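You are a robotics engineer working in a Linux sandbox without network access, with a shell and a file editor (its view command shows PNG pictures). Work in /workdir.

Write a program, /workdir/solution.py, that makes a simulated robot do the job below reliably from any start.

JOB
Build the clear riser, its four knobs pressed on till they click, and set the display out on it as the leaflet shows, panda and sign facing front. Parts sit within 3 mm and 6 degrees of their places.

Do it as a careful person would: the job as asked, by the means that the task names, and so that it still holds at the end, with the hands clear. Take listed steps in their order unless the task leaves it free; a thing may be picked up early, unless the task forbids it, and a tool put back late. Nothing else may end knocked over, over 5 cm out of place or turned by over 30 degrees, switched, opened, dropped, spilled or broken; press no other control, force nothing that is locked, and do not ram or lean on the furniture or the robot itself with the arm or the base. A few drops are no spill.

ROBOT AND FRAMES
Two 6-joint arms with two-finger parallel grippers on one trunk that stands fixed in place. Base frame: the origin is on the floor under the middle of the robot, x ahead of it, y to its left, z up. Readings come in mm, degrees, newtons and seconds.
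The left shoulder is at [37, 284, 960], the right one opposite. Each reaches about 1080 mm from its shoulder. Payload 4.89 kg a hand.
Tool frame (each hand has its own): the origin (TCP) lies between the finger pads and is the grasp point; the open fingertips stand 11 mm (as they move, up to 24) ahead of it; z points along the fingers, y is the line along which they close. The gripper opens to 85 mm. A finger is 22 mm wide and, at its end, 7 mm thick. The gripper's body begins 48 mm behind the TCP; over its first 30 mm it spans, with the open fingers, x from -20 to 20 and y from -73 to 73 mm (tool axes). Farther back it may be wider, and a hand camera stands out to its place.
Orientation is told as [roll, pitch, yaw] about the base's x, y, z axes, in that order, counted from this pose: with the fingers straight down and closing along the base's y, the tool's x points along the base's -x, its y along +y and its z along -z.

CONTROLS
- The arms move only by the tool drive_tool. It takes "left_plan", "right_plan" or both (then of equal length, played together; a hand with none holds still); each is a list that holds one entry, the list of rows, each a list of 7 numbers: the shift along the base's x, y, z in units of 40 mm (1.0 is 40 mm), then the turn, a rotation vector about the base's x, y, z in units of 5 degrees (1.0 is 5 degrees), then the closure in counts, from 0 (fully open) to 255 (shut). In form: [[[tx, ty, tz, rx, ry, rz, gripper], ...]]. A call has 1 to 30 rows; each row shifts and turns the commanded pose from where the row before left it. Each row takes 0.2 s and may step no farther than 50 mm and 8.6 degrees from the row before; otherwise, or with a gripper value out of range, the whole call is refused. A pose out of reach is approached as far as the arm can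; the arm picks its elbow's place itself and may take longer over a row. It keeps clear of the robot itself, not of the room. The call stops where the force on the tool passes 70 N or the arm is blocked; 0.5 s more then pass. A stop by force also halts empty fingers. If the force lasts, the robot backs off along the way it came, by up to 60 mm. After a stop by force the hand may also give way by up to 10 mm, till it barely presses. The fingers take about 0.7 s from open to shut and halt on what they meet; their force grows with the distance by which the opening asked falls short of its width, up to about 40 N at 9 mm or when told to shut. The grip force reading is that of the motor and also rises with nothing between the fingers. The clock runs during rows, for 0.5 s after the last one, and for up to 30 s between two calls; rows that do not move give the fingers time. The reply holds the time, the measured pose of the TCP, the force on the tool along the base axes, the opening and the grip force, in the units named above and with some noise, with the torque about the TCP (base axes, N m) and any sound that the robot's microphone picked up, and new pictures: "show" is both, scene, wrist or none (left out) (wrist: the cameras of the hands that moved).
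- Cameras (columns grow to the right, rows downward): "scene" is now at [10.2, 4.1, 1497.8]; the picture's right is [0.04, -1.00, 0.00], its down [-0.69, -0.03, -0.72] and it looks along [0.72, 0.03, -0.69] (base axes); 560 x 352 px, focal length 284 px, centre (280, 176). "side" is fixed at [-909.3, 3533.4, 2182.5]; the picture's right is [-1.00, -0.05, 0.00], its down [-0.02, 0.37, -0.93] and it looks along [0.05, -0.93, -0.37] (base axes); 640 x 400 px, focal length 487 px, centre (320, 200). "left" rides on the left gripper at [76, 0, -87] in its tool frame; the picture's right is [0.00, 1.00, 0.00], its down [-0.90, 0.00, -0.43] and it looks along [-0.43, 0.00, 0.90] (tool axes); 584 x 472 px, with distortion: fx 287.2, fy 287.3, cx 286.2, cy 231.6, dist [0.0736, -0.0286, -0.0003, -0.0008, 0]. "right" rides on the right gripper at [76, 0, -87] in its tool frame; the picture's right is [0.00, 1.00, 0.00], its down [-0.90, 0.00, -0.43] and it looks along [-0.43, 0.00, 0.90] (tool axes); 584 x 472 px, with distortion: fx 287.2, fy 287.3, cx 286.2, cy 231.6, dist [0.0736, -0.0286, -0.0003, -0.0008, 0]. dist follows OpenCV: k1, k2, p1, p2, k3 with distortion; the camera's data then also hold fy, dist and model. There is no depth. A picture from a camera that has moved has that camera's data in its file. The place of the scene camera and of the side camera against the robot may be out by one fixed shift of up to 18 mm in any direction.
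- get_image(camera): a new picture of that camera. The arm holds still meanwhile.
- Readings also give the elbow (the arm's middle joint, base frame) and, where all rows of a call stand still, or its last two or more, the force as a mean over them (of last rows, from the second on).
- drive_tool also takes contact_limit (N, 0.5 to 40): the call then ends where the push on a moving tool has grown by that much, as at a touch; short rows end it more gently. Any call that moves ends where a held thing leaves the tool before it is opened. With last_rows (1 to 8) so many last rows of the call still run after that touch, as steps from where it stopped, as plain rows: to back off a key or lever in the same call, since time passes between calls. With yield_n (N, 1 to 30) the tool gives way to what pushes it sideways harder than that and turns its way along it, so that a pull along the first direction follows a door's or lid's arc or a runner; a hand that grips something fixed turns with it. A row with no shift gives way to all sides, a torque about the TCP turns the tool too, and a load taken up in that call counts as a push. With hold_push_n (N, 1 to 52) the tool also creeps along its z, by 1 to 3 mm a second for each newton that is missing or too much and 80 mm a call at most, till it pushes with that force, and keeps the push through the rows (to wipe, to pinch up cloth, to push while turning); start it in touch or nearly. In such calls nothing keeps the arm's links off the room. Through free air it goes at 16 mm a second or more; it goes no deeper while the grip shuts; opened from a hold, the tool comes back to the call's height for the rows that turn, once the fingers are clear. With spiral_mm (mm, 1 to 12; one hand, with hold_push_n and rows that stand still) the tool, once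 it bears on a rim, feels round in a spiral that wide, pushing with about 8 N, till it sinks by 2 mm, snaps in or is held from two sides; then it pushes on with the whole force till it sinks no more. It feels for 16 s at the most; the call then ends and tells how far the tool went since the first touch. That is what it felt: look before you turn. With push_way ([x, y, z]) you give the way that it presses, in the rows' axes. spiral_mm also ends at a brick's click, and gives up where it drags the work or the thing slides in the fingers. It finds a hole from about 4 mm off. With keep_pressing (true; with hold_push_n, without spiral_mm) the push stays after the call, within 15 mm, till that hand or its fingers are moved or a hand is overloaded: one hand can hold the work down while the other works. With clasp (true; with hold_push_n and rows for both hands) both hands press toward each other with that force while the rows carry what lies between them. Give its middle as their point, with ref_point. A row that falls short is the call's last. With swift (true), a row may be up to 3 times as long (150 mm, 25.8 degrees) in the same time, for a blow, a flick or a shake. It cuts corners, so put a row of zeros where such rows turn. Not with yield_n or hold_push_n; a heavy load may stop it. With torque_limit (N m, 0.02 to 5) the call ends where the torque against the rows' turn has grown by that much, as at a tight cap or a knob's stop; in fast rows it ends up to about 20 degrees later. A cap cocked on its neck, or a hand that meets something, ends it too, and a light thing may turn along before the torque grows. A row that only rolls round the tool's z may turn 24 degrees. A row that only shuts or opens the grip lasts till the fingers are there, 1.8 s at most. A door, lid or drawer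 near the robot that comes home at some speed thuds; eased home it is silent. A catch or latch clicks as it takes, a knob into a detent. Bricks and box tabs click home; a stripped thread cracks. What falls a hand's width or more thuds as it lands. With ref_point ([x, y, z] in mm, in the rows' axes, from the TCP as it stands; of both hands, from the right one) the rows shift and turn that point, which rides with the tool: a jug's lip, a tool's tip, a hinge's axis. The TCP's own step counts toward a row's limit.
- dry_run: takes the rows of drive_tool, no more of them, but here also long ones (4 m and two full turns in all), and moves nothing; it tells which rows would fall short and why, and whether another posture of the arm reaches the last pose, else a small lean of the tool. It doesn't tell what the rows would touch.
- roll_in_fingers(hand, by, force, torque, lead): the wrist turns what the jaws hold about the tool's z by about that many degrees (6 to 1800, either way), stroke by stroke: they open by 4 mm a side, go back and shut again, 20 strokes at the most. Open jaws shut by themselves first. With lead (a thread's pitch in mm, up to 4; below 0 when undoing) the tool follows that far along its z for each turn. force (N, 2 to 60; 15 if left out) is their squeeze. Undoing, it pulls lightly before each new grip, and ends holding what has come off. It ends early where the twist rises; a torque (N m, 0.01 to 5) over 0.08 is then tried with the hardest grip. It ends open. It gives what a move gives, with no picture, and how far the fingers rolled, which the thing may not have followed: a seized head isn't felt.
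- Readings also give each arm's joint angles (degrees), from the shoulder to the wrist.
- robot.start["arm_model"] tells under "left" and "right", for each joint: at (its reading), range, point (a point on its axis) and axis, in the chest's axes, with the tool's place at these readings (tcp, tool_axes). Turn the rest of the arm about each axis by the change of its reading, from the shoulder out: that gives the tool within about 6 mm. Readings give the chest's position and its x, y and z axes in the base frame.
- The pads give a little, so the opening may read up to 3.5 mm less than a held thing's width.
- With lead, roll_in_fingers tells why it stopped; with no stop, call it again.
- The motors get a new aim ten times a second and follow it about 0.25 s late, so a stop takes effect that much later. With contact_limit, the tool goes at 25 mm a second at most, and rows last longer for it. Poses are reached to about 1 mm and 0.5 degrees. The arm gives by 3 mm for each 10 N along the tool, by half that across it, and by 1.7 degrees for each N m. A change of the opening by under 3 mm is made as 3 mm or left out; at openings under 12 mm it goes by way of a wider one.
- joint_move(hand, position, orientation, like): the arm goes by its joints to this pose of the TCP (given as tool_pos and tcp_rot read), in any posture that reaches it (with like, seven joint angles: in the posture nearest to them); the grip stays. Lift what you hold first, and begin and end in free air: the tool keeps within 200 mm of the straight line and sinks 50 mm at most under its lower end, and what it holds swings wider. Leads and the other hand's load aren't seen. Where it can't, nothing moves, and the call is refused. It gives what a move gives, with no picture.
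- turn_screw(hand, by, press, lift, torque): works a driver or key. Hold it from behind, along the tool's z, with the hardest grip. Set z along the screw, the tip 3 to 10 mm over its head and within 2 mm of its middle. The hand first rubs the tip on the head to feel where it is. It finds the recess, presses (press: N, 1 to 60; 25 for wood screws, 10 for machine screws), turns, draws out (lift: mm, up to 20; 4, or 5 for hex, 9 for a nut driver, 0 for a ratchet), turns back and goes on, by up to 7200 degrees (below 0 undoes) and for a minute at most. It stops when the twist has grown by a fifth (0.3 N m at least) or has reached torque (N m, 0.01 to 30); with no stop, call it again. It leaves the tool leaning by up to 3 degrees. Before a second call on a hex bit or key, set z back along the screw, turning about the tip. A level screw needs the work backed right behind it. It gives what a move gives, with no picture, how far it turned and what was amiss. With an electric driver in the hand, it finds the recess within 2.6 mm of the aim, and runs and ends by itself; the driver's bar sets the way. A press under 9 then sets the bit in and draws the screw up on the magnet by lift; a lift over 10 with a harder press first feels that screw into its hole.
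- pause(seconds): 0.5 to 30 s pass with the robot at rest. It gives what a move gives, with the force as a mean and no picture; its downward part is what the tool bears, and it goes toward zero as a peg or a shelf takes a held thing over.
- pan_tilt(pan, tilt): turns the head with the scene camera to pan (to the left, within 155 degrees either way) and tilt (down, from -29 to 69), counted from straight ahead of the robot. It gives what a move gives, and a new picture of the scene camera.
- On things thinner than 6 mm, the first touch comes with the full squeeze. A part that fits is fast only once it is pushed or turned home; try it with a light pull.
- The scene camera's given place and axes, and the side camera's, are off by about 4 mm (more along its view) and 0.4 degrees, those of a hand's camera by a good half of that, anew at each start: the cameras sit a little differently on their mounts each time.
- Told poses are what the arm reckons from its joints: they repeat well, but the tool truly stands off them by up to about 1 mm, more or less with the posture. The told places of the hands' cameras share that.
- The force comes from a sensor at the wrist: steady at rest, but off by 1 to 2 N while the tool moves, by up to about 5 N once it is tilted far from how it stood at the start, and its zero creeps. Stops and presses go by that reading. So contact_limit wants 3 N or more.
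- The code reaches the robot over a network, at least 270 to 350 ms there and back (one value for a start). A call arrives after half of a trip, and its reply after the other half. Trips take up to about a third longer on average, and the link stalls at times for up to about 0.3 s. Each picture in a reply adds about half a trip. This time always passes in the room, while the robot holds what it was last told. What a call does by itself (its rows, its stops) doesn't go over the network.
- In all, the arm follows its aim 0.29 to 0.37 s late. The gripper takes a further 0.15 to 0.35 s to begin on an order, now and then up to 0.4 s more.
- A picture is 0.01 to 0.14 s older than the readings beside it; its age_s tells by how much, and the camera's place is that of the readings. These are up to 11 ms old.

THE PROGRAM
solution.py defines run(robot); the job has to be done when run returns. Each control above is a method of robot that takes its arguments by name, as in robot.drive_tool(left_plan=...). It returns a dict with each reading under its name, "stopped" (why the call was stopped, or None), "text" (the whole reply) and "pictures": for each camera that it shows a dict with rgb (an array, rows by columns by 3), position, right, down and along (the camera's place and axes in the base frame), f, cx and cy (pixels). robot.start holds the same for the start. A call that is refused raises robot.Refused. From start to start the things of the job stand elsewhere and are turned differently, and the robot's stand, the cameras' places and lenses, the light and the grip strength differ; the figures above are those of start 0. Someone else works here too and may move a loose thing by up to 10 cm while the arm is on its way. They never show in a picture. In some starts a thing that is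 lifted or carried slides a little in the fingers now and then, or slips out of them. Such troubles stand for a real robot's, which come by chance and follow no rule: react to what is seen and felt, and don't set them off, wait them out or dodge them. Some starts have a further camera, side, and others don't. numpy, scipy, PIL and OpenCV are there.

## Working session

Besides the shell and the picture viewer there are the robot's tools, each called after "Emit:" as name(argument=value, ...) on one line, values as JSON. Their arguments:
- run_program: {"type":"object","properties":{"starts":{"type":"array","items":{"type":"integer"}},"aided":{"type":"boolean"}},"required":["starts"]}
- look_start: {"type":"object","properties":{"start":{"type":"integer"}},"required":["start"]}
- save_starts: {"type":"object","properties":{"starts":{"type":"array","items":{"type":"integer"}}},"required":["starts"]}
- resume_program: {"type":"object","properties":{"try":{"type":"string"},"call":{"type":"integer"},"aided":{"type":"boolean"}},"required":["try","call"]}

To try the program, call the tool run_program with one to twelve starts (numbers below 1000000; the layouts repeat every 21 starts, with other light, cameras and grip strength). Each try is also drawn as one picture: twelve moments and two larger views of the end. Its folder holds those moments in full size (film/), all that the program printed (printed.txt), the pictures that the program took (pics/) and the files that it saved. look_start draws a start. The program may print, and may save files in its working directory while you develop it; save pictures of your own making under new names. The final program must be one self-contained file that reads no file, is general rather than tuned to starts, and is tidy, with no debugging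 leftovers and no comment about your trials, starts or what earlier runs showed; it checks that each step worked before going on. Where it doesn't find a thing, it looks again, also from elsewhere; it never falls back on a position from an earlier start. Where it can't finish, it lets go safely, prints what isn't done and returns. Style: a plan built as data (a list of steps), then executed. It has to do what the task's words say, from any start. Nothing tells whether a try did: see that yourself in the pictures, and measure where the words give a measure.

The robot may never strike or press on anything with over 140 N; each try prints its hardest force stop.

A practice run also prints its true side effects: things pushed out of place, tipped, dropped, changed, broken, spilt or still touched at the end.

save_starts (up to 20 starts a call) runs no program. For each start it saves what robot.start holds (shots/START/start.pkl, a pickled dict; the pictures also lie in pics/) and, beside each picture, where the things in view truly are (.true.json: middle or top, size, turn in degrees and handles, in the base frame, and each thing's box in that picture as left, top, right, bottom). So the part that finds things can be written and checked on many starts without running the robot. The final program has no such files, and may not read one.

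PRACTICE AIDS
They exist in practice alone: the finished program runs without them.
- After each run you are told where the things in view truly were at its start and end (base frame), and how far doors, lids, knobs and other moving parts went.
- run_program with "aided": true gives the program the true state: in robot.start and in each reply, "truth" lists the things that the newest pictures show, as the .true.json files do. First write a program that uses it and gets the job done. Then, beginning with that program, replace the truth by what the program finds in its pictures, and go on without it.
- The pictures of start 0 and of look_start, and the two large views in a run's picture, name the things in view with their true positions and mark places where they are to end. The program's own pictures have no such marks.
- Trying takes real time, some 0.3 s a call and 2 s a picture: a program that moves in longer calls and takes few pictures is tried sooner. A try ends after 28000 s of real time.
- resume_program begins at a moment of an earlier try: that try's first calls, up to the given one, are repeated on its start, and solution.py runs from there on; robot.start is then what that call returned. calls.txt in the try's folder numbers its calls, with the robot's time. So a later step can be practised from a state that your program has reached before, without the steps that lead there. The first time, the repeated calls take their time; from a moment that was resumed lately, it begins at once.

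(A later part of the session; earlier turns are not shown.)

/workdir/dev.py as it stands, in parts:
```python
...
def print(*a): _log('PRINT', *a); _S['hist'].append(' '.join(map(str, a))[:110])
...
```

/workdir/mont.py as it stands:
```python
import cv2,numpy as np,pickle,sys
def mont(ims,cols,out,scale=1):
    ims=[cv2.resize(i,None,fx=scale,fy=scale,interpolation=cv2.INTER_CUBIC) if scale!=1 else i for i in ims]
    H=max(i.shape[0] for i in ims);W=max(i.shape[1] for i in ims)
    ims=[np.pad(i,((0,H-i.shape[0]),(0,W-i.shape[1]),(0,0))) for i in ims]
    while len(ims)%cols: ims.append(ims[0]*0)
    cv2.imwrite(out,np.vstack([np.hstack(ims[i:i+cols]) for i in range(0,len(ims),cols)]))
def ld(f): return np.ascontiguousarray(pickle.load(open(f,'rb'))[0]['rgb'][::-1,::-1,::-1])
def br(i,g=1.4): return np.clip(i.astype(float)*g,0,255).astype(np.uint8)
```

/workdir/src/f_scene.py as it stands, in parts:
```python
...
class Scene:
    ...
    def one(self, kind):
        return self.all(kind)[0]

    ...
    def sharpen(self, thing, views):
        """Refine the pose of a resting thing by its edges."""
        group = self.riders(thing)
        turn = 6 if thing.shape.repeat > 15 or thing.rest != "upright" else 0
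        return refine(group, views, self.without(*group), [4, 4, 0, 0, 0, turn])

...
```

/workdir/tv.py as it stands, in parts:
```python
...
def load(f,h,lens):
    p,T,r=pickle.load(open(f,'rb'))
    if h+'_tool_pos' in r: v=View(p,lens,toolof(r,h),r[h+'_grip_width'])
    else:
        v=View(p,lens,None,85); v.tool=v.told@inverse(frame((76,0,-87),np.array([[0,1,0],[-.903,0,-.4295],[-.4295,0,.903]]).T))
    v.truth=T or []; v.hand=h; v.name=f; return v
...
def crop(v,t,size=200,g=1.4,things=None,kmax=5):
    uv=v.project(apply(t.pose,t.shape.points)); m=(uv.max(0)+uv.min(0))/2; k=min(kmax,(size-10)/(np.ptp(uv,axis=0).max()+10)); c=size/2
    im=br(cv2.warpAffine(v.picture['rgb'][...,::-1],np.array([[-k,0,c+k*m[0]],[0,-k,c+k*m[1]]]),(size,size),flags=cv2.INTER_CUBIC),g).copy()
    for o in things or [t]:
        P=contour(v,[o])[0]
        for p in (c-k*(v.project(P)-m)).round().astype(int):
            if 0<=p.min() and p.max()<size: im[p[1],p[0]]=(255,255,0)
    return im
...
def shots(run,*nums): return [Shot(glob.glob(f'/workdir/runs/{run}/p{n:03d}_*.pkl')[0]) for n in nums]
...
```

```bash
cd /workdir && cat dev.py build.sh rs.py ed.py lg.sh lg.py sh.py tv.py; ls runs; nproc; free -g
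```

```text
# ======================= development hook (not part of the final program)
import pickle as _pk, time as _time, traceback as _tb, builtins as _bi, os as _os
np.set_printoptions(precision=1, suppress=True, linewidth=220)
_LOG = open('log.txt', 'w'); _S = dict(n=0, t=0, pic=0, job=None, truth=[], hist=[])
def _log(*a): _bi.print('%6.1f' % _S['t'], *a, file=_LOG, flush=True)
def print(*a): _log('PRINT', *a); _S['hist'].append(' '.join(map(str, a))[:110])
_NAMES = {'sign in holder': 'sign', 'holder': 'rest', 'rack': 'block'}
def _err(thing):
    c = [o for o in _S['truth'] if _NAMES.get(thing.kind, thing.kind).split()[-1] in o['name']]
    if thing.kind != 'rack': c = [o for o in c if 'block' not in o['name'] and ('rest' not in o['name']) == (thing.kind != 'holder')]
    if not c: return 'no truth'
    m = apply(thing.pose, [thing.shape.middle if thing.kind != 'sign in holder' else (0, 0, 36)])[0]
    o = min(c, key=lambda o: length(o['centre'] - m)); r = thing.shape.repeat
    return 'err %s yaw %.1f tilt %.1f/%s' % (m - o['centre'], ((yaw_of(thing.pose) - o['yaw'] + r / 2) % r - r / 2) * (r > 15), tilt_of(thing.pose), o.get('tilt'))
class _Spy:
    def __init__(s, r): s.r = r; s.start = r.start
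    def __getattr__(s, name):
        def call(**kw):
            _S['n'] += 1
            if _S['n'] > 900: raise RuntimeError('call budget')
            rep = getattr(s.r, name)(**kw)
            _S['t'] = rep.get('t', _S['t'])
            if name == 'get_image': _S['truth'] = rep.get('truth') or []
            elif name == 'drive_tool':
                h = 'left' if 'left_plan' in kw else 'right'; rows = np.array(kw[h + '_plan'][0])
                extra = [l for l in rep['text'].split('\n') if not l.startswith(('t:', 'left', 'right', 'chest', 'head'))]
                _log('  #%d' % _S['n'], h[0], len(rows), 'd', rows[:, :3].sum(0) * 40, 'g', int(rows[0, 6]), {k: v for k, v in kw.items() if 'plan' not in k and k != 'push_way'} or '',
                     '->', rep[h + '_tool_pos'], 'F', rep[h + '_contact_force'], 'w', rep[h + '_grip_width'], rep[h + '_grasp_force'], ' | '.join(extra).replace('the force on the tool changed by as much as was asked; the commanded pose now lies on the row\'s line, as far along as the tool got', 'TOUCH').replace(' (left hand)', '').replace(' (right hand)', '')[:300])
            return rep
        return call
def _wrap(cls, name, after=None, before=None):
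    f = getattr(cls, name)
    def g(*a, **k):
        t0 = _time.process_time()
        if before: before(*a, **k)
        r = f(*a, **k)
        if after: after(r, _time.process_time() - t0, *a, **k)
        return r
    setattr(cls, name, g)
def _state():
    j = _S['job']
    return [(t.kind, t.pose, j.scene.things.index(t.on) if t.on else None, t.rest, t.lost, False) for t in j.scene.things] if j.scene else []
def _looked(v, dt, hand):
    import sys
    _S['pic'] += 1; j = _S['job']; fr = sys._getframe(2); tag = fr.f_code.co_name
    if tag == 'view_from':
        fr = fr.f_back; tag = (fr.f_back if '<' in fr.f_code.co_name else fr).f_code.co_name
    name = 'p%03d_%s_%s' % (_S['pic'], tag, hand.name[0]); _log('  look', name, ('held ' + _err(hand.held)) if hand.held else '')
    p = dict(v.picture); p['rgb'] = cv2.imencode('.png', p['rgb'])[1]
    _pk.dump(dict(picture=p, tool=hand.tool, opening=hand.opening, error=hand.lens.error, grey=hand.lens.grey, truth=_S['truth'], things=_state(), step=_S.get('step'), call=_S['n'],
                  sides=j.scene.sides if j.scene else None, held=j.scene.things.index(hand.held) if hand.held else None, grasp=hand.grasp, asked=hand.asked,
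                  lenses={h.name[0]: (h.lens.error, h.lens.grey) for h in j.hands.values()}, placed={k: j.scene.things.index(t) for k, t in j.placed.items()},
                  goal=j.goal and (j.scene.things.index(j.goal[0]) if j.goal[0] else None, j.goal[1])), open(name + '.pkl', 'wb'))
_wrap(Hand, 'look', _looked)
_wrap(Matcher, 'likeness', lambda r, dt, m, *a: _S.update(like=r))
_wrap(Scene, 'sharpen', lambda r, dt, *a: _S.update(n_edges=r))
_wrap(Scene, 'confirm', lambda r, dt, s, t, v: _log('  confirm', t.kind, r, 'n %d share %.2f like %.2f %s' % s.debug, place_of(t.pose), '%.1f' % yaw_of(t.pose), _err(t), '%.1fs' % dt))
_wrap(Scene, 'discover', lambda r, dt, s, t, *a, **k: _log('  discover', t.kind, r, t.rest, 'like %.2f' % _S.get('like', 0), place_of(t.pose), '%.1f' % yaw_of(t.pose), _err(t) if len(a) > 1 else '', '%.1fs' % dt))
_refine = refine
def refine(things, views, others, spread, *a):
    p0 = things[0].pose; r = _refine(things, views, others, spread, *a)
    if spread[2]: _log('  refine', things[0].kind, 'n %d share %.2f' % r, 'change', place_of(things[0].pose) - place_of(p0), Rotation.from_matrix(things[0].pose[:3, :3] @ p0[:3, :3].T).as_rotvec(degrees=True), _err(things[0]))
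    return r
def _planned(m, dt, j, t, goal):
    f = lambda T: 'lean %.0f roll %.0f spare %.0f' % (tilt_of(T @ DOWN), posture(m.side, T)[1], posture(m.side, T)[0])
    _log('  plan', t.kind, place_of(t.pose), '->', place_of(goal), '%s c%.1f w%.0f o%.0f | %s | %s' % ('LR'[m.side < 0], m.cost, m.handle.width, m.opening, f(t.pose @ m.grasp), f(goal @ m.spin @ m.grasp)) if m else None, '%.1fs' % dt)
_wrap(Job, 'plan', _planned)
_wrap(Job, 'attempt', None, lambda j, s: (_S.update(job=j, step=s.title), _log('STEP', s.title, 'call', _S['n'])))
_calibrate = calibrate
def calibrate(*a):
    r = _calibrate(*a); _log('  calibrated %.2f' % r, [np.round(h.lens.error, 2).tolist() for h in _S['job'].hands.values()]); return r
_run = run
def run(robot):
    try: _run(_Spy(robot))
    except Exception: _log(_tb.format_exc()); _bi.print(_tb.format_exc()[-900:])
    _log('END cpu %.0f' % _time.process_time(), 'calls', _S['n'], 'pics', _S['pic'])
    _pk.dump(_state(), open('end.pkl', 'wb')); _bi.print(len(_S['hist']) - 1, 'setbacks;', _S['hist'][-1:])
#!/bin/bash
# build.sh [dev]: join src/*.py into solution.py
cd /workdir
python - "$@" <<'PY'
import glob,sys
s='\n'.join(open(f).read() for f in sorted(glob.glob('src/[a-z]_*.py')))
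for a in sys.argv[1:]: s+=open(a+'.py').read()
open('solution.py','w').write(s); compile(s,'solution.py','exec'); print(s.count('\n'),'lines')
PY
"""rs.py RUN PICTURE [extra.py]: dev build that restores the job's state of that picture; prints the call to resume at"""
import sys,glob,pickle,base64,os,re
run,n=sys.argv[1],int(sys.argv[2]); fs=sorted(glob.glob(f'/workdir/runs/{run}/p*.pkl')); f=[x for x in fs if f'/p{n:03d}_' in x][0]
d=pickle.load(open(f,'rb')); lens={}
for g in fs:
    if int(os.path.basename(g)[1:4])>max(n,19) and len(lens)==2: break
    e=pickle.load(open(g,'rb')); lens[g[-5]]=(e['error'],e['grey'])
for g in fs[::-1]:
    e=pickle.load(open(g,'rb'))
    if 'lenses' in e: lens=e['lenses']; break
    if e['error'].any() and not lens[g[-5]][0].any(): lens[g[-5]]=(e['error'],e['grey'])
st={k:d.get(k) for k in ('things','sides','held','grasp','step','placed','goal','asked')}; st['lens']=lens; st['hand']=f[-5]
os.system('./build.sh dev')
open('solution.py','a').write('''
import base64 as _b64
_ST = _pk.loads(_b64.b64decode(%r))
def _restore(robot):
    robot.start = robot.pause(seconds=0.5); job = Job(robot); _S['job'] = job
    job.scene = Scene(np.eye(3)[:, :2]); job.scene.sides = _ST['sides']
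    T = job.scene.things = [Thing(k, p, None, l) for k, p, o, r, l, pl in _ST['things']]
    for t, e in zip(T, _ST['things']): t.attach(T[e[2]] if e[2] is not None else None); t.rest = e[3]
    for h in job.hands.values():
        h.lens.error, h.lens.grey = _ST['lens'][h.name[0]]; h.asked = h.opening
        if h.name[0] == _ST['hand'] and _ST['held'] is not None:
            h.held, h.grasp = T[_ST['held']], _ST['grasp']; h.asked = _ST['asked'] if _ST['asked'] is not None else max(h.opening - 12, 0)
    job.placed = {k: T[i] for k, i in (_ST['placed'] or {}).items()}
    if _ST['goal']: job.goal = (T[_ST['goal'][0]] if _ST['goal'][0] is not None else None, _ST['goal'][1])
    return job
def _extra(job, robot): pass
def _run(robot):
    job = _restore(robot)
    if _extra(job, robot): return
    for step in PLAN[[s.title for s in PLAN].index(_ST['step']):]:
        try: job.attempt(step)
        except Failure as f: print('Stopped', f); return
    print('done')
'''%base64.b64encode(pickle.dumps(st)).decode()+(open(sys.argv[3]).read() if len(sys.argv)>3 else ''))
print('resume at call',d['call'],d['step'])
def sub(f,a,b):
    f=[p for p in __import__('glob').glob('/workdir/src/%s_*.py'%f)][0] if len(f)==1 else f
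    s=open(f).read(); assert s.count(a)==1,(f,s.count(a),a); open(f,'w').write(s.replace(a,b))
def between(f,a,z,b):
    """replace from a up to (not including) z"""
    f=[p for p in __import__('glob').glob('/workdir/src/%s_*.py'%f)][0] if len(f)==1 else f
    s=open(f).read(); assert s.count(a)==1,(f,s.count(a),a); i=s.index(a); j=s.index(z,i+1) if z else len(s); open(f,'w').write(s[:i]+b+s[j:])
#!/bin/bash
# lg.sh run 'from regex' nlines [all]
f=/workdir/runs/$1/log.txt
if [ -z "$4" ]; then sed -n "/$2/,\$p" $f | grep -v '  #' | head -$3 | cut -c1-190; else sed -n "/$2/,\$p" $f | head -$3 | cut -c1-230; fi | sed 's/  */ /g; s/^ //'
import re,sys,ast
for s in sys.argv[1:]:
    print('==',s); b=None
    for l in open(f'runs/006_start{s}/log.txt'):
        l=l.rstrip()
        m=re.match(r'(\d+) (\w+) plan (\[.*\]) now (.*)',l)
        if m:
            head=m.group(1)+' '+m.group(2)
            if m.group(3)!=m.group(4): print(l)
            continue
        m=re.match(r'\s+([bcd]) (\S+) (\(.*\)|None) w (\S+) (\S+)(.*)',l)
        if m:
            v=ast.literal_eval(m.group(3))
            if m.group(1)=='b':
                b=(v,m.group(4),m.group(5))
                if s==sys.argv[1] and int(head.split()[0]) in(0,1,3,15): print(head,l)
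            elif v is None or b[0] is None or max(abs(p-q) for p,q in zip(v[0],b[0][0]))>1 or v[2]>1 or abs(float(m.group(4))-float(b[1]))>.6: print(head,b,'->',l)
        elif l.startswith('T'): pass
        elif 'down' in l:
            if abs(float(l.split()[1]))>1.5: print(head,l)
        else: print(head,l[:150])
from tv import *
a=sys.argv[1:]; marks='-n' not in a; a=[x for x in a if x!='-n']
S=shots(a[0],*map(int,a[1:])); sheet(S,min(len(S),3 if len(S)!=4 else 2),marks=marks)
"""offline helpers"""
import glob,pickle,time,sys
for _f in sorted(glob.glob('/workdir/src/[a-z]_*.py')): exec(compile(open(_f).read(),_f,'exec'))
from mont import mont,br
np.set_printoptions(precision=1,suppress=True,linewidth=190)
def toolof(r,h): return frame(r[h+'_tool_pos'],Rotation.from_euler('xyz',r[h+'_tcp_rot'],degrees=True).as_matrix()@np.diag([-1.,1,-1]))
def load(f,h,lens):
    p,T,r=pickle.load(open(f,'rb'))
    if h+'_tool_pos' in r: v=View(p,lens,toolof(r,h),r[h+'_grip_width'])
    else:
        v=View(p,lens,None,85); v.tool=v.told@inverse(frame((76,0,-87),np.array([[0,1,0],[-.903,0,-.4295],[-.4295,0,.903]]).T))
    v.truth=T or []; v.hand=h; v.name=f; return v
def survey_views(d,pat='s[012]'):
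    L={'left':Lens(),'right':Lens()}; V=[]
    for h in L:
        vs=[load(f,h,L[h]) for f in sorted(glob.glob(f'{d}/{pat}{h[0]}.pkl'))]; L[h].grey=balance(vs); V+=vs
    return V,L
def draw(v,things,g=1.3,k=1,hid=False):
    im=br(v.picture['rgb'][...,::-1],g).copy()
    if hid: m=v.hidden(); im[m&~(cv2.erode(m.astype(np.uint8),np.ones((3,3)))>0)]=(255,0,255)
    if k!=1: im=cv2.resize(im,None,fx=k,fy=k,interpolation=cv2.INTER_CUBIC)
    for t in things:
        P=contour(v,[t])[0]
        for u in ((v.project(P)+.5)*k-.5).round().astype(int):
            if 0<=u[0]<im.shape[1] and 0<=u[1]<im.shape[0]: im[u[1],u[0]]=(255,255,0)
    return im[::-1,::-1].copy()
def crop(v,t,size=200,g=1.4,things=None,kmax=5):
    uv=v.project(apply(t.pose,t.shape.points)); m=(uv.max(0)+uv.min(0))/2; k=min(kmax,(size-10)/(np.ptp(uv,axis=0).max()+10)); c=size/2
    im=br(cv2.warpAffine(v.picture['rgb'][...,::-1],np.array([[-k,0,c+k*m[0]],[0,-k,c+k*m[1]]]),(size,size),flags=cv2.INTER_CUBIC),g).copy()
    for o in things or [t]:
        P=contour(v,[o])[0]
        for p in (c-k*(v.project(P)-m)).round().astype(int):
            if 0<=p.min() and p.max()<size: im[p[1],p[0]]=(255,255,0)
    return im
DIRS=sorted(glob.glob('/workdir/runs/005_start*')+glob.glob('/workdir/runs/007_start*'),key=lambda d:int(d.split('start')[1])%21)
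class Shot:
    def __init__(s,f):
        d=pickle.load(open(f,'rb')); s.__dict__.update(d); s.name=f
        d['picture']['rgb']=cv2.imdecode(d['picture']['rgb'],1)
        s.view=View(d['picture'],Lens(d['error'],d['grey']),d['tool'],d['opening'])
        s.scene=Scene(np.eye(3)[:,:2]); s.scene.sides=d['sides']
        T=[Thing(k,p,None,l) for k,p,o,r,l,pl in d['things']]
        for t,e in zip(T,d['things']): t.attach(T[e[2]] if e[2] is not None else None); t.rest=e[3]
        s.scene.things=s.things=T; s.held=T[d['held']] if d['held'] is not None else None
def shots(run,*nums): return [Shot(glob.glob(f'/workdir/runs/{run}/p{n:03d}_*.pkl')[0]) for n in nums]
def sheet(S,cols=3,out='v/a.png',k=1,marks=True,g=1.3):
    ims=[]
    for s in S:
        im=draw(s.view,[t for t in s.things if not t.lost] if marks else [],g=g,k=k); cv2.putText(im,s.name.split('runs/')[1][:-4],(4,14),0,.45,(0,255,255)); ims.append(im)
    mont(ims,cols,out)
002_start0
003_start0
004_start0
005_start0
005_start13
005_start16
005_start18
005_start2
005_start9
006_start0
006_start1
006_start11
006_start12
006_start13
006_start4
006_start6
006_start8
007_start22
007_start24
007_start25
007_start26
007_start27
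007_start28
007_start29
007_start31
007_start32
007_start33
007_start35
007_start36
008_start1
009_start0
009_start1
009_start4
010_start0
010_start1
010_start4
011_start0
011_start1
011_start4
012_start0
013_start0
013_start3
013_start5
013_start7
2
               total        used        free      shared  buff/cache   available
Mem:               3           0           3           0           0           3
Swap:              0           0           0
```

View /workdir/v/a.png

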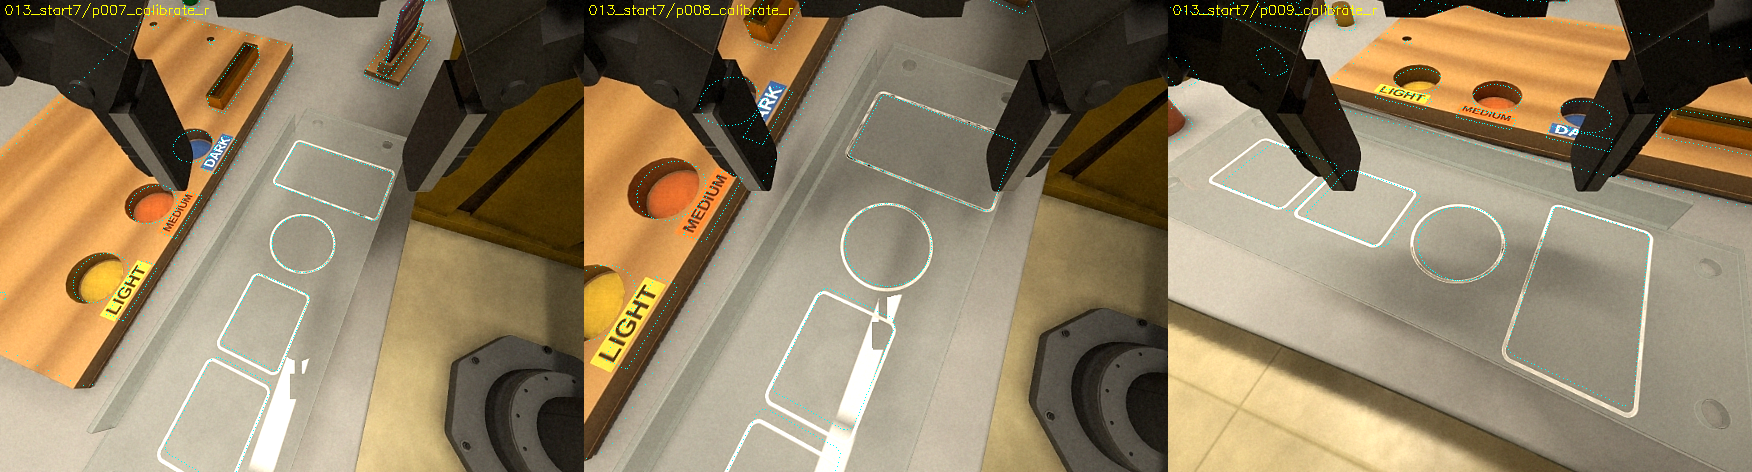

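```bash
cd /workdir && for r in 011_start1 011_start4 013_start3 013_start5; do echo "== $r"; grep -n -B4 'slipped' runs/$r/log.txt | grep -v confirm | sed 's/  */ /g' | cut -c1-200; done | head -120
```

```text
== 011_start1
306- 478.7 #188 l 2 d [-0.2 -0.6 0. ] g 150 -> [921.7, 271.0, 898.1] F [0.5, 0.3, 0.5] w 34.8 0.1 
307- 485.2 #189 l 28 d [ 0. -0.2 -131.4] g 150 {'contact_limit': 6} -> [921.7, 270.6, 765.9] F [0.1, 0.1, 0.4] w 34.8 0.0 
308- 487.5 #190 l 4 d [0. 0. 0.] g 231 -> [921.6, 270.6, 765.9] F [0.3, 0.2, 0.3] w 19.2 40.2 
309- 489.3 #191 l 10 d [-47.8 -67. 151. ] g 231 -> [922.1, 270.4, 887.1] F [-0.3, 0.3, -0.4] w 7.9 0.0 stopped in row 5: the held thing left the tool; the commanded pose is now the measured one
310: 489.3 PRINT press on knob 1: the knob slipped out of the fingers; trying again
--
328- 524.5 #205 l 20 d [ -0.1 0.2 -44.9] g 231 {'contact_limit': 4} -> [873.0, 221.0, 891.9] F [0.9, -1.0, 1.5] w 18.0 35.2 stopped in row 9: TOUCH
329- 542.0 #206 l 5 d [0. 0. 0.] g 231 {'hold_push_n': 12, 'spiral_mm': 4} -> [872.8, 221.4, 891.7] F [1.2, -1.7, 8.2] w 18.0 35.4 the left tool went since the first touch: [-0.5, 0.5, 0.0]
330- 544.9 #207 l 10 d [0. 0. 0.] g 231 {'hold_push_n': 25} -> [873.5, 227.1, 871.7] F [3.0, 10.3, 10.7] w 17.5 34.3 
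331- 547.2 #208 l 10 d [0. 0. 0.] g 231 {'hold_push_n': 38} -> [874.0, 227.9, 854.8] F [0.1, -1.3, -0.5] w 7.9 0.1 stopped in row 8: the held thing left the tool; the commanded pose is now the measure
332: 547.2 PRINT press on knob 1: the knob slipped out of the fingers; trying again
== 011_start4
340- 600.2 #222 l 2 d [-3.8 0.5 0. ] g 150 -> [797.7, 420.4, 809.4] F [0.4, -0.4, 0.0] w 35.0 0.1 
341- 603.2 #223 l 10 d [ -0.5 0.2 -43.6] g 150 {'contact_limit': 6} -> [796.4, 420.5, 765.9] F [0.4, 0.2, 0.8] w 35.0 0.1 
342- 605.5 #224 l 4 d [0. 0. 0.] g 231 -> [796.4, 420.5, 765.9] F [-0.2, 0.2, 0.8] w 19.4 29.0 
343- 608.1 #225 l 12 d [ 79. -150.4 151. ] g 231 -> [846.6, 324.5, 900.6] F [0.4, 0.1, 0.6] w 8.0 0.0 stopped in row 8: the held thing left the tool; the commanded pose is now the measured one
344: 608.1 PRINT press on knob 1: the knob slipped out of the fingers; trying again
== 013_start3
236- 374.6 #143 l 2 d [-0.4 2. 0. ] g 101 -> [703.0, 197.3, 850.6] F [0.5, 0.4, 0.0] w 51.7 0.0 
237- 378.8 #144 l 16 d [ -0.4 -0.5 -70.5] g 101 {'contact_limit': 6} -> [702.9, 196.8, 780.7] F [0.6, 0.8, 0.4] w 51.7 0.1 
238- 381.1 #145 l 4 d [0. 0. 0.] g 164 -> [703.1, 196.9, 780.7] F [0.4, 0.7, 0.0] w 36.0 21.0 
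239- 383.3 #146 l 13 d [ 40.8 -112.4 58.5] g 164 -> [711.2, 174.4, 838.1] F [0.5, 0.5, 0.4] w 30.9 0.1 stopped in row 6: the held thing left the tool; the commanded pose is now the measured one
240: 383.3 PRINT set the yellow tin in its socket: the yellow tin slipped out of the fingers; trying again
== 013_start5
344- 555.8 #220 r 2 d [-1.7 0.3 0. ] g 151 -> [792.9, 201.2, 898.5] F [0.3, 0.5, 0.9] w 34.7 0.2 
345- 562.3 #221 r 28 d [ 0.1 0.1 -130.2] g 151 {'contact_limit': 6} -> [792.9, 200.8, 769.4] F [0.0, 0.2, 1.1] w 34.7 0.0 
346- 564.6 #222 r 4 d [0. 0. 0.] g 204 -> [792.9, 200.8, 769.4] F [0.0, 0.0, 1.1] w 20.0 16.1 
347- 566.5 #223 r 30 d [ 67. -319.8 146.6] g 204 -> [792.5, 201.0, 855.6] F [0.5, -0.2, 0.6] w 16.8 0.0 stopped in row 6: the held thing left the tool; the commanded pose is now the measured one
348: 566.5 PRINT set knob 2 on its post: the knob slipped out of the fingers; trying again
```

```bash
cd /workdir && for r in 011_start1 011_start4 013_start3 013_start5 013_start0; do echo "== $r"; grep 'held err' runs/$r/log.txt | sed 's/  */ /g; s/.*look p//; s/_set_down//; s/held err//; s/tilt.*//' | tr '\n' ';' | cut -c1-1500; echo; done; grep -n -m3 -B6 'did not close' runs/013_start3/log.txt | sed 's/  */ /g' | cut -c1-200
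```

```text
== 011_start1
024_l  [ 0.8 -0.7 -0.1] yaw 0.0 ;027_l  [-1. 1. 0.9] yaw 0.0 ;030_l  [-1.4 -0.8 0. ] yaw -0.0 ;033_l  [-0.7 0.3 0.2] yaw 0.0 ;036_r  [-0.3 -1.3 -0.1] yaw -0.3 ;039_l  [-0.9 -1.1 0.1] yaw -0.0 ;042_l  [-1.3 0.3 -0.1] yaw -0.0 ;045_l  [-1.1 0.6 -0.8] yaw -0.0 ;050_l  [ 0. -0.7 0.2] yaw 0.2 ;

== 011_start4
024_l  [-0.1 -0.6 0.2] yaw -0.0 ;027_l  [ 0.3 0.4 -0.1] yaw 0.0 ;030_l  [-0.5 -0.5 27.1] yaw -0.0 ;033_l  [-0.2 -0.6 -0.4] yaw 0.0 ;039_l  [-0.6 1. 17.9] yaw -0.0 ;042_l  [-0.1 -0.3 0.5] yaw 0.0 ;045_l  [ 0.4 -0.1 -1. ] yaw 0.0 ;050_l  [-0.6 0.2 4.2] yaw -0.1 ;

== 013_start3
024_l  [-0.5 1.8 0.6] yaw -0.0 ;027_l  [-1. 0.5 0. ] yaw -0.0 ;030_l  [-0.8 1.2 0. ] yaw -0.0 ;033_l  [-0.3 0.9 0.1] yaw -0.0 ;036_r  [ 0.2 -0.9 0.6] yaw -0.4 ;042_l  [-0.7 0.3 -0.7] yaw 0.0 ;045_l  [-0.5 0.8 -0. ] yaw 0.0 ;048_l  [-0.1 1.1 0.1] yaw 0.0 ;053_r  [-0.3 0.1 -0. ] yaw 0.1 ;056_l  [-0.6 0.5 -0.1] yaw -0.0 ;059_r  [0.3 0.2 0.2] yaw -0.0 ;062_l  [-75.9 -0.6 24.6] yaw 0.0 ;072_r  [ 0.5 -0. -0.8] yaw -0.5 ;075_r  [-0.1 -0.1 -0.2] yaw -0.3 ;078_r  [-0.9 -0.6 -0.1] yaw 0.0 ;081_r  [-0. -0.1 -0.4] yaw 0.5 ;084_r  [-1.2 -0.2 0.3] yaw -0.0 ;

== 013_start5
024_l  [0.2 0.3 0.8] yaw 0.0 ;027_l  [-0.2 0.3 0.2] yaw -0.0 ;030_l  [ 0.1 -0.1 -0.3] yaw 0.0 ;033_l  [ 0.3 -0.3 -0.1] yaw -0.0 ;039_l  [-1.4 0.1 -0.4] yaw 0.0 ;042_l  [-1.7 0.9 -0.4] yaw 0.0 ;045_l  [-0.3 0.8 0.1] yaw -0.0 ;050_r  [-0.7 -0. 0.4] yaw -0.4 ;059_l  [-0.8 0.3 -0.9] yaw 0.0 ;060_l  [-0.3 -0.4 -1.4] yaw -0.0 ;061_l  [-0.7 -0. -1.7] yaw -0.0 ;062_l  [-0.3 -0.2 -2.1] yaw -0.0 ;063_l  [-0.3 0.1 -2.4] yaw -0.0 ;064_l  [ 0.2 -0.1 -1.4] yaw -0.0 ;065_l  [-0.4 0.1 -2.1] yaw -0.0 ;066_l  [-0.4 -0.2 -2.3] yaw 0.0 ;067_l  [-0.5 0.6 -2.3] yaw 0.0 ;068_l  [-0.8 0.2 -1.9] yaw 0.0 ;069_l  [-0.5 -0. -2.8] yaw 0.0 ;070_l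  [-0.4 -0. -2. ] yaw 0.0 ;071_l  [-0.1 0.3 -2.3] yaw 0.0 ;072_l  [-0.8 0.6 -2.1] yaw 0.0 ;073_l  [-0.4 -0.3 -1.7] yaw 0.0 ;074_l  [-1.2 -0.1 -2.7] yaw 0.0 ;075_l  [-0.3 0.1 -1.9] yaw 0.0 ;076_l  [-0.3 0.1 -1.9] yaw 0.0 ;077_l  [-1.1 0.5 -2.6] yaw -0.0 ;

== 013_start0
024_l  [-0.3 -1.2 0.6] yaw 0.0 ;027_l  [-0.4 -0.3 0.3] yaw 0.0 ;030_l  [-0.9 0.5 0.7] yaw 0.0 ;033_l  [-1. 0.7 0.1] yaw -0.0 ;039_l  [-1.2 0.6 -0.1] yaw -0.0 ;042_l  [-0.9 0.8 -0.1] yaw -0.0 ;045_l  [-0.3 0.7 -0.6] yaw -0.0 ;050_l  [-0.3 -1.2 3.6] yaw 0.1 ;069_l  [2. 0. 0.] yaw 0.3 ;072_r  [ 0.1 0.3 -0.8] yaw 0.4 ;075_r  [-0.8 0.8 -0.4] yaw 0.5 ;078_r  [-0.8 0.7 0.4] yaw 2.2 ;081_r  [-0.7 1.1 -0.6] yaw -0.0 ;084_r  [-0.7 0.6 -0.2] yaw 0.0 ;087_r  [-0.6 -0.3 -0.7] yaw -0.0 ;

577-1022.7 look p097_take_r 
578-1022.7 confirm truffle True n 31 share 0.65 like 0.80 [31, 31] [ 672.8 -427.4 750.7] -179.8 err [-0.1 -1.2 0.7] yaw -0.0 tilt 90.0/0 0.1s
579-1024.7 #389 r 2 d [0.5 0.4 0. ] g 146 -> [672.8, -455.4, 811.9] F [1.6, 0.5, 0.4] w 36.4 0.0 
580-1027.6 #390 r 10 d [ 0.1 -0.6 -42.6] g 146 {'contact_limit': 6} -> [673.0, -456.2, 769.1] F [1.4, 0.0, 0.7] w 36.4 0.0 
581-1029.8 #391 r 4 d [0. 0. 0.] g 198 -> [673.1, -456.2, 769.2] F [1.4, 0.5, 1.0] w 19.0 0.0 
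582-1031.9 #392 r 4 d [0. 0. 0.] g 146 -> [673.1, -456.2, 769.2] F [1.2, 0.0, 0.8] w 36.4 0.0 
583:1031.9 PRINT lay truffle 2 in the dish: the fingers did not close on the truffle as they should; trying again
--
586-1034.1 look p098_take_r 
587-1034.1 confirm truffle True n 32 share 0.65 like 0.81 [32, 32] [ 672.7 -427.2 750.7] -178.5 err [-0.1 -1. 0.7] yaw -0.0 tilt 90.0/0 0.1s
588-1036.1 #395 r 2 d [0.4 0.5 0. ] g 146 -> [673.0, -456.2, 808.4] F [1.4, 0.7, 0.0] w 36.4 0.0 
589-1038.8 #396 r 9 d [ 0.4 0.5 -39.1] g 146 {'contact_limit': 6} -> [673.9, -455.2, 769.8] F [1.3, 0.7, 0.7] w 36.4 0.0 
590-1041.0 #397 r 4 d [0. 0. 0.] g 198 -> [673.9, -455.1, 769.9] F [1.5, 0.7, 0.8] w 19.0 0.0 
591-1043.4 #398 r 4 d [0. 0. 0.] g 146 -> [673.9, -455.1, 769.9] F [1.4, 0.6, 1.0] w 36.4 0.1 
592:1043.4 PRINT lay truffle 2 in the dish: the fingers did not close on the truffle as they should; trying again
--
595-1045.6 look p099_take_r 
596-1045.6 confirm truffle True n 34 share 0.69 like 0.80 [34, 32] [ 672.5 -427.3 750.7] -178.4 err [-0.3 -1. 0.7] yaw -0.0 tilt 90.0/0 0.1s
597-1047.5 #401 r 2 d [-0.2 0.4 0. ] g 146 -> [673.4, -455.3, 808.9] F [1.2, 0.3, 0.2] w 36.4 0.1 
598-1050.3 #402 r 9 d [ -0.1 -0.5 -39.6] g 146 {'contact_limit': 6} -> [673.6, -455.9, 769.4] F [1.1, 0.6, 0.6] w 36.4 0.0 
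599-1052.4 #403 r 4 d [0. 0. 0.] g 198 -> [673.5, -455.9, 768.5] F [1.3, 0.7, 0.5] w 19.0 0.0 
600-1054.5 #404 r 4 d [0. 0. 0.] g 146 -> [673.5, -455.9, 768.4] F [1.4, 0.6, 0.5] w 36.4 0.1 
601:1054.5 PRINT lay truffle 2 in the dish: the fingers did not close on the truffle as they should; trying again
```

```bash
cd /workdir && ./lg.sh 013_start0 'set the green tub' 75 | grep -v look | cut -c1-170; python - <<'E'
import pickle,glob
f=sorted(glob.glob('runs/011_start4/p*.pkl'))[-3]
d=pickle.load(open(f,'rb')); print(f); 
for o in d['truth']:
    if 'knob' in o['name']: print(o)
E
```

```text
733.0 STEP set the green tub on its mark call 270
733.0 plan green tub [ 788.4 -238.9 740. ] -> [827.5 162.6 849. ] L c5.7 w58 o73 | lean 25 roll 22 spare 25 | lean 25 roll 10 spare 193 0.6s
745.4 confirm green tub True n 124 share 0.44 like 0.48 [123, 124] [ 789.8 -238.2 740. ] 77.2 err [ 0.8 0.8 -0.2] yaw 1.2 tilt 0.0/0 0.1s
763.5 confirm deck True n 168 share 0.72 like 0.97 [168, 168] [832.4 50.9 845. ] -89.6 err [ 0.4 -0.1 0. ] yaw 0.4 tilt 0.0/0 0.1s
774.0 confirm deck True n 249 share 0.58 like 0.98 [249, 249] [832.5 50.8 845. ] -89.6 err [ 0.5 -0.2 0. ] yaw 0.4 tilt 0.0/0 0.1s
774.0 confirm green tub True n 118 share 0.62 like 0.28 [118, 50] [828.7 161.9 849. ] 90.0 err [ 1.7 -0.1 -1.2] yaw -0.0 tilt 0.0/0 0.1s
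774.0 STEP set the red tub on its mark call 284
774.0 plan red tub [ 968.6 -341.5 740. ] -> [829.1 93.8 849. ] R c4.9 w46 o61 | lean 15 roll -15 spare 74 | lean 15 roll -68 spare 15 0.5s
785.1 confirm red tub True n 124 share 0.61 like 0.54 [124, 69] [ 967.5 -341.5 740. ] 10.8 err [-0.5 -0.5 -0.2] yaw -0.2 tilt 0.0/0 0.1s
803.8 confirm deck True n 102 share 0.80 like 0.00 [102, 102] [832.2 50.3 845. ] -89.6 err [ 0.2 -0.7 0. ] yaw 0.4 tilt 0.0/0 0.1s
818.7 confirm deck True n 200 share 0.55 like 0.00 [200, 200] [832.1 49.3 845. ] -88.4 err [ 0.1 -1.7 0. ] yaw 1.6 tilt 0.0/0 0.2s
818.7 confirm red tub True n 92 share 0.60 like 0.25 [89, 92] [827.7 93.1 849. ] 92.5 err [-1.3 0.1 -1.2] yaw 2.5 tilt 0.0/0 0.1s
818.7 STEP set the dish on its mark call 299
818.7 plan dish [ 653.1 -200.8 740. ] -> [831.9 -54. 849. ] R c0.3 w56 o71 | lean 0 roll 16 spare 297 | lean 0 roll 15 spare 58 0.4s
825.4 confirm dish True n 132 share 0.88 like 0.97 [132, 132] [ 652.8 -200.9 740. ] 82.9 err [-0.2 0.1 0. ] yaw 0.9 tilt 0.0/0 0.1s
838.7 confirm deck True n 211 share 0.58 like 0.33 [209, 211] [831.7 51.2 845. ] -89.7 err [-0.3 0.2 0. ] yaw 0.3 tilt 0.0/0 0.2s
848.9 confirm deck True n 300 share 0.59 like 0.28 [300, 238] [832. 51.3 845. ] -89.7 err [-0. 0.3 0. ] yaw 0.3 tilt 0.0/0 0.2s
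848.9 confirm dish True n 117 share 0.79 like 0.97 [117, 117] [829.7 -51.7 849. ] 90.3 err [-0.3 0.3 -1. ] yaw 0.3 tilt 0.0/0 0.0s
848.9 STEP set the panda on its mark call 311
848.9 plan panda [ 854. -470.3 740. ] -> [829. 23.2 849. ] R c1.6 w38 o53 | lean 5 roll 57 spare 140 | lean 5 roll -70 spare 29 2.1s
856.2 confirm panda True n 213 share 0.77 like 0.83 [213, 212] [ 853.1 -469. 740. ] 109.9 err [-0.9 0. -0.5] yaw -0.1 tilt 0.0/0 0.2s
875.5 confirm deck True n 168 share 0.43 like 0.10 [168, 64] [832.3 52.1 845. ] -89.9 err [0.3 1.1 0. ] yaw 0.1 tilt 0.0/0 0.2s
886.4 confirm deck True n 365 share 0.46 like 0.17 [365, 309] [831.6 52.1 845. ] -89.4 err [-0.4 1.1 0. ] yaw 0.6 tilt 0.0/0 0.3s
886.4 confirm panda True n 164 share 0.72 like 0.62 [164, 146] [829.1 23.9 849. ] -91.5 err [ 0.1 0.9 -1.5] yaw 1.5 tilt 0.0/0 0.1s
886.4 STEP lay truffle 1 in the dish call 324
886.4 plan truffle [ 855.8 -223.9 740. ] -> [800.8 -51.3 852. ] R c9.3 w21 o36 | lean 0 roll 19 spare 107 | lean 0 roll 17 spare 82 0.6s
893.0 confirm truffle True n 38 share 0.97 like 0.77 [38, 38] [ 855. -223.4 740. ] 0.0 err [-1. 0.6 -0.2] yaw -0.0 tilt 0.0/0 0.1s
907.8 confirm dish True n 71 share 0.92 like 0.97 [71, 71] [830. -51.3 849. ] 90.4 err [-0. 0.7 -1. ] yaw 0.4 tilt 0.0/0 0.1s
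918.1 confirm dish True n 114 share 0.86 like 0.98 [114, 113] [829.7 -50.9 849. ] 90.4 err [ 0.7 1.1 -1. ] yaw 0.4 tilt 0.0/0 0.1s
918.1 confirm truffle True n 42 share 0.86 like 0.77 [41, 42] [801.2 -51.1 852. ] 15.4 err [ 0.2 0.9 -2.2] yaw -0.0 tilt 0.0/0 0.0s
918.1 STEP lay truffle 2 in the dish call 336
918.1 plan truffle [ 881.9 -393.2 740. ] -> [829.7 -50.9 852. ] R c9.3 w21 o36 | lean 0 roll 7 spare 104 | lean 0 roll 1 spare 56 0.3s
923.7 confirm truffle True n 41 share 0.80 like 0.75 [40, 41] [ 880.8 -392.3 740. ] 0.0 err [-1.2 0.7 -0.2] yaw 0.0 tilt 0.0/0 0.1s
937.9 confirm dish True n 139 share 0.87 like 0.98 [139, 138] [829.2 -51. 849. ] 90.5 err [ 0.2 1. -1. ] yaw 0.5 tilt 0.0/0 0.1s
948.0 confirm dish True n 169 share 0.80 like 0.97 [165, 169] [829.5 -51.6 849. ] 90.3 err [ 0.5 0.4 -1. ] yaw 0.3 tilt 0.0/0 0.1s
948.0 confirm truffle True n 33 share 0.67 like 0.81 [33, 33] [830.2 -50.9 852. ] 30.3 err [ 0.2 0.1 -2.2] yaw 0.0 tilt 0.0/0 0.0s
948.0 STEP lay truffle 3 in the dish call 348
948.0 plan truffle [ 659.1 -376.3 740. ] -> [858.5 -51.4 852. ] R c9.3 w21 o36 | lean 0 roll 6 spare 329 | lean 0 roll 1 spare 31 0.3s
953.3 confirm truffle True n 46 share 0.90 like 0.73 [46, 46] [ 659. -375.6 740. ] 0.0 err [-1. 0.4 -0.2] yaw -0.0 tilt 0.0/0 0.1s
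968.9 confirm dish True n 194 share 0.86 like 0.99 [194, 192] [829.3 -51.5 849. ] 90.3 err [ 0.3 0.5 -1. ] yaw 0.3 tilt 0.0/0 0.1s
979.0 confirm dish True n 203 share 0.70 like 0.97 [203, 198] [830.5 -54.6 849. ] 90.2 err [-0.5 0.4 -1. ] yaw 0.2 tilt 0.0/0 0.1s
979.0 confirm truffle True n 44 share 0.88 like 0.80 [44, 44] [860.2 -54.7 852. ] 30.2 err [ 0.2 0.3 -2.2] yaw -0.0 tilt 0.0/0 0.0s
979.0 STEP move the hands clear call 361
984.7 PRINT The riser is built and the display is set out.
984.7 END cpu 57 calls 362 pics 88
runs/011_start4/p066_set_down_l.pkl
```

```bash
cd /workdir && cat fit.py; cat ba2.py | head -40; python - <<'E'
from tv import *
ims=[]
for run,nums in (('013_start0',(68,70,71,73)),('013_start3',(71,73,74,76))):
    for s,kind in zip(shots(run,*nums),('green tub','green tub','red tub','red tub')):
        t=s.scene.one(kind); s.scene.sharpen(t,[s.view]); ims.append(crop(s.view,t,380,g=1.6))
mont(ims,4,'v/a.png')
E
```

```text
from tv import *
from scipy.optimize import minimize
def strength(v,things,mask):
    P,A,Ln=contour(v,things); u=v.project(P); ok=~v.lookup(mask,u)
    u,A=u[ok],A[ok]
    f=lambda d:cv2.remap(v.rgb,*(u+d*A).astype(np.float32).T[:,:,None].copy(),cv2.INTER_CUBIC)[:,0]
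    return np.sqrt(length(f(.7)-f(-.7))).mean() if len(u) else 0
def fit(kind,make,x0,steps,cases,move=(0,1,2)):
    """cases: (view,pose,mask); every case has own shift"""
    x0=np.array(x0,float); off=np.zeros((len(cases),6))
    def sc(x,i,o): 
        v,p,m=cases[i]; return strength(v,[Thing(kind,nudged(p,o))],m)
    x=x0.copy()
    for it,s in enumerate((1,1,.5,.5,.25,.25)):
        SHAPES[kind]=make(x)
        for i in range(len(cases)):
            for a in move:
                c=[off[i]+np.eye(6)[a]*d*s for d in (0,-.5,.5,-1,1)]; off[i]=max(c,key=lambda o:sc(x,i,o))
        for j in range(len(x)):
            best=None
            for d in (0,-1,1,-2,2):
                y=x.copy(); y[j]+=d*s*steps[j]; SHAPES[kind]=make(y); q=sum(sc(y,i,off[i]) for i in range(len(cases)))
                if best is None or q>best[0]: best=q,y
            x=best[1]
        print(x.round(2).tolist(),round(best[0],2))
    SHAPES[kind]=make(x); print(off[:,:3]); return x,off
"""bundle fit of shape parameters, lenses and poses on recorded pictures"""
from tv import *
def deck_p(p):
    z=p[0]; line=dict(bottom=z-0.1,top=z,role="line")
    return Shape([slab("line",p[1],p[2],at=(p[3],p[4]),corner=4,**line),slab("line",p[1],p[2],at=(p[5],p[4]),corner=4,**line),
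      drum("line",p[6],at=(p[7],p[4]),**line),slab("line",p[8],p[9],at=(p[10],p[4]),corner=4,**line),
      slab("",p[11],p[12],0,4,role="print"),*[drum("",p[13],3.9,4,(a*p[14],b*p[15]),role="print") for a in (-1,1) for b in (-1,1)]])
def plinth_p(p):
    top=20
    parts=[slab("wood",p[0],p[1],0,top,role="support"),slab("brass",p[2],p[3],top,top+p[4],(p[5],p[6]))]
    parts+=[drum("",3.9,top-.1,top+.1,at,"print") for at in POST_HOLES]
    for c,(x,y) in SOCKETS.items():
        parts+=[drum(c,p[7],top-.1,top+.1,(x+p[12],p[8]),"print"),slab(c,p[9],p[10],top-.1,top+.1,(x+p[12],p[11]),role="print")]
    return Shape(parts)
MK={'deck':(deck_p,np.array([4.3,30.3,24.3,-112,-3.4,-43,27.4,28,29.3,51.3,103,180,57.5,4.7,163,38])),'plinth':(plinth_p,np.array([190,95,45,8,12,110,-60,19.5,-60,22,6.8,-88,0]))}
def jac(kind,p,P):
    """d local point / d param by nearest vertex pair interpolation"""
    mk=MK[kind][0]; s=mk(p); best=np.full(len(P),1e9); I=np.zeros((len(P),2),int); T=np.zeros(len(P)); o=0
    for part in s.parts:
        if part.role!='clear':
            sx=part.hull.simplices; E=np.unique(np.sort(np.vstack([sx[:,[0,1]],sx[:,[1,2]],sx[:,[0,2]]]),1),axis=0)
            A,B=part.points[E[:,0]],part.points[E[:,1]]; t=np.clip(((P[:,None]-A)*(B-A)).sum(-1)/((B-A)**2).sum(-1),0,1)
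            d=length(P[:,None]-A-t[...,None]*(B-A)); k=d.argmin(1); r=np.arange(len(P)); m=d[r,k]<best
            best[m]=d[r,k][m]; I[m]=E[k[m]]+o; T[m]=t[r,k][m]
        o+=len(part.points)
    D=np.stack([(mk(p+0.01*e).points-s.points)/0.01 for e in np.eye(len(p))],-1)
    return D[I[:,0]]*(1-T)[:,None,None]+D[I[:,1]]*T[:,None,None]
if __name__=='__main__':
    runs=['010_start0','010_start1','010_start4']
    obs=[]; lenses={}; poses=[]
    for r in runs:
        fs=sorted(glob.glob(f'runs/{r}/p*.pkl'))[:44]; ref=Shot(fs[19 if 'take' in fs[19] else 18]); groups={}
        for f in fs[6:]:
            s=Shot(f); h=f[-5]
            if s.step.startswith('stand the sign') and r!='010_start0' and 'take' not in f: pass
            key=(r,h)
            if key not in lenses: lenses[key]=Lens(np.zeros(7),s.grey)
            if np.any(s.error): lenses[key].error=s.error.copy()
            s.view.lens=lenses[key]
            for kind,nm in (('deck','deck'),('plinth','plinth')):
```

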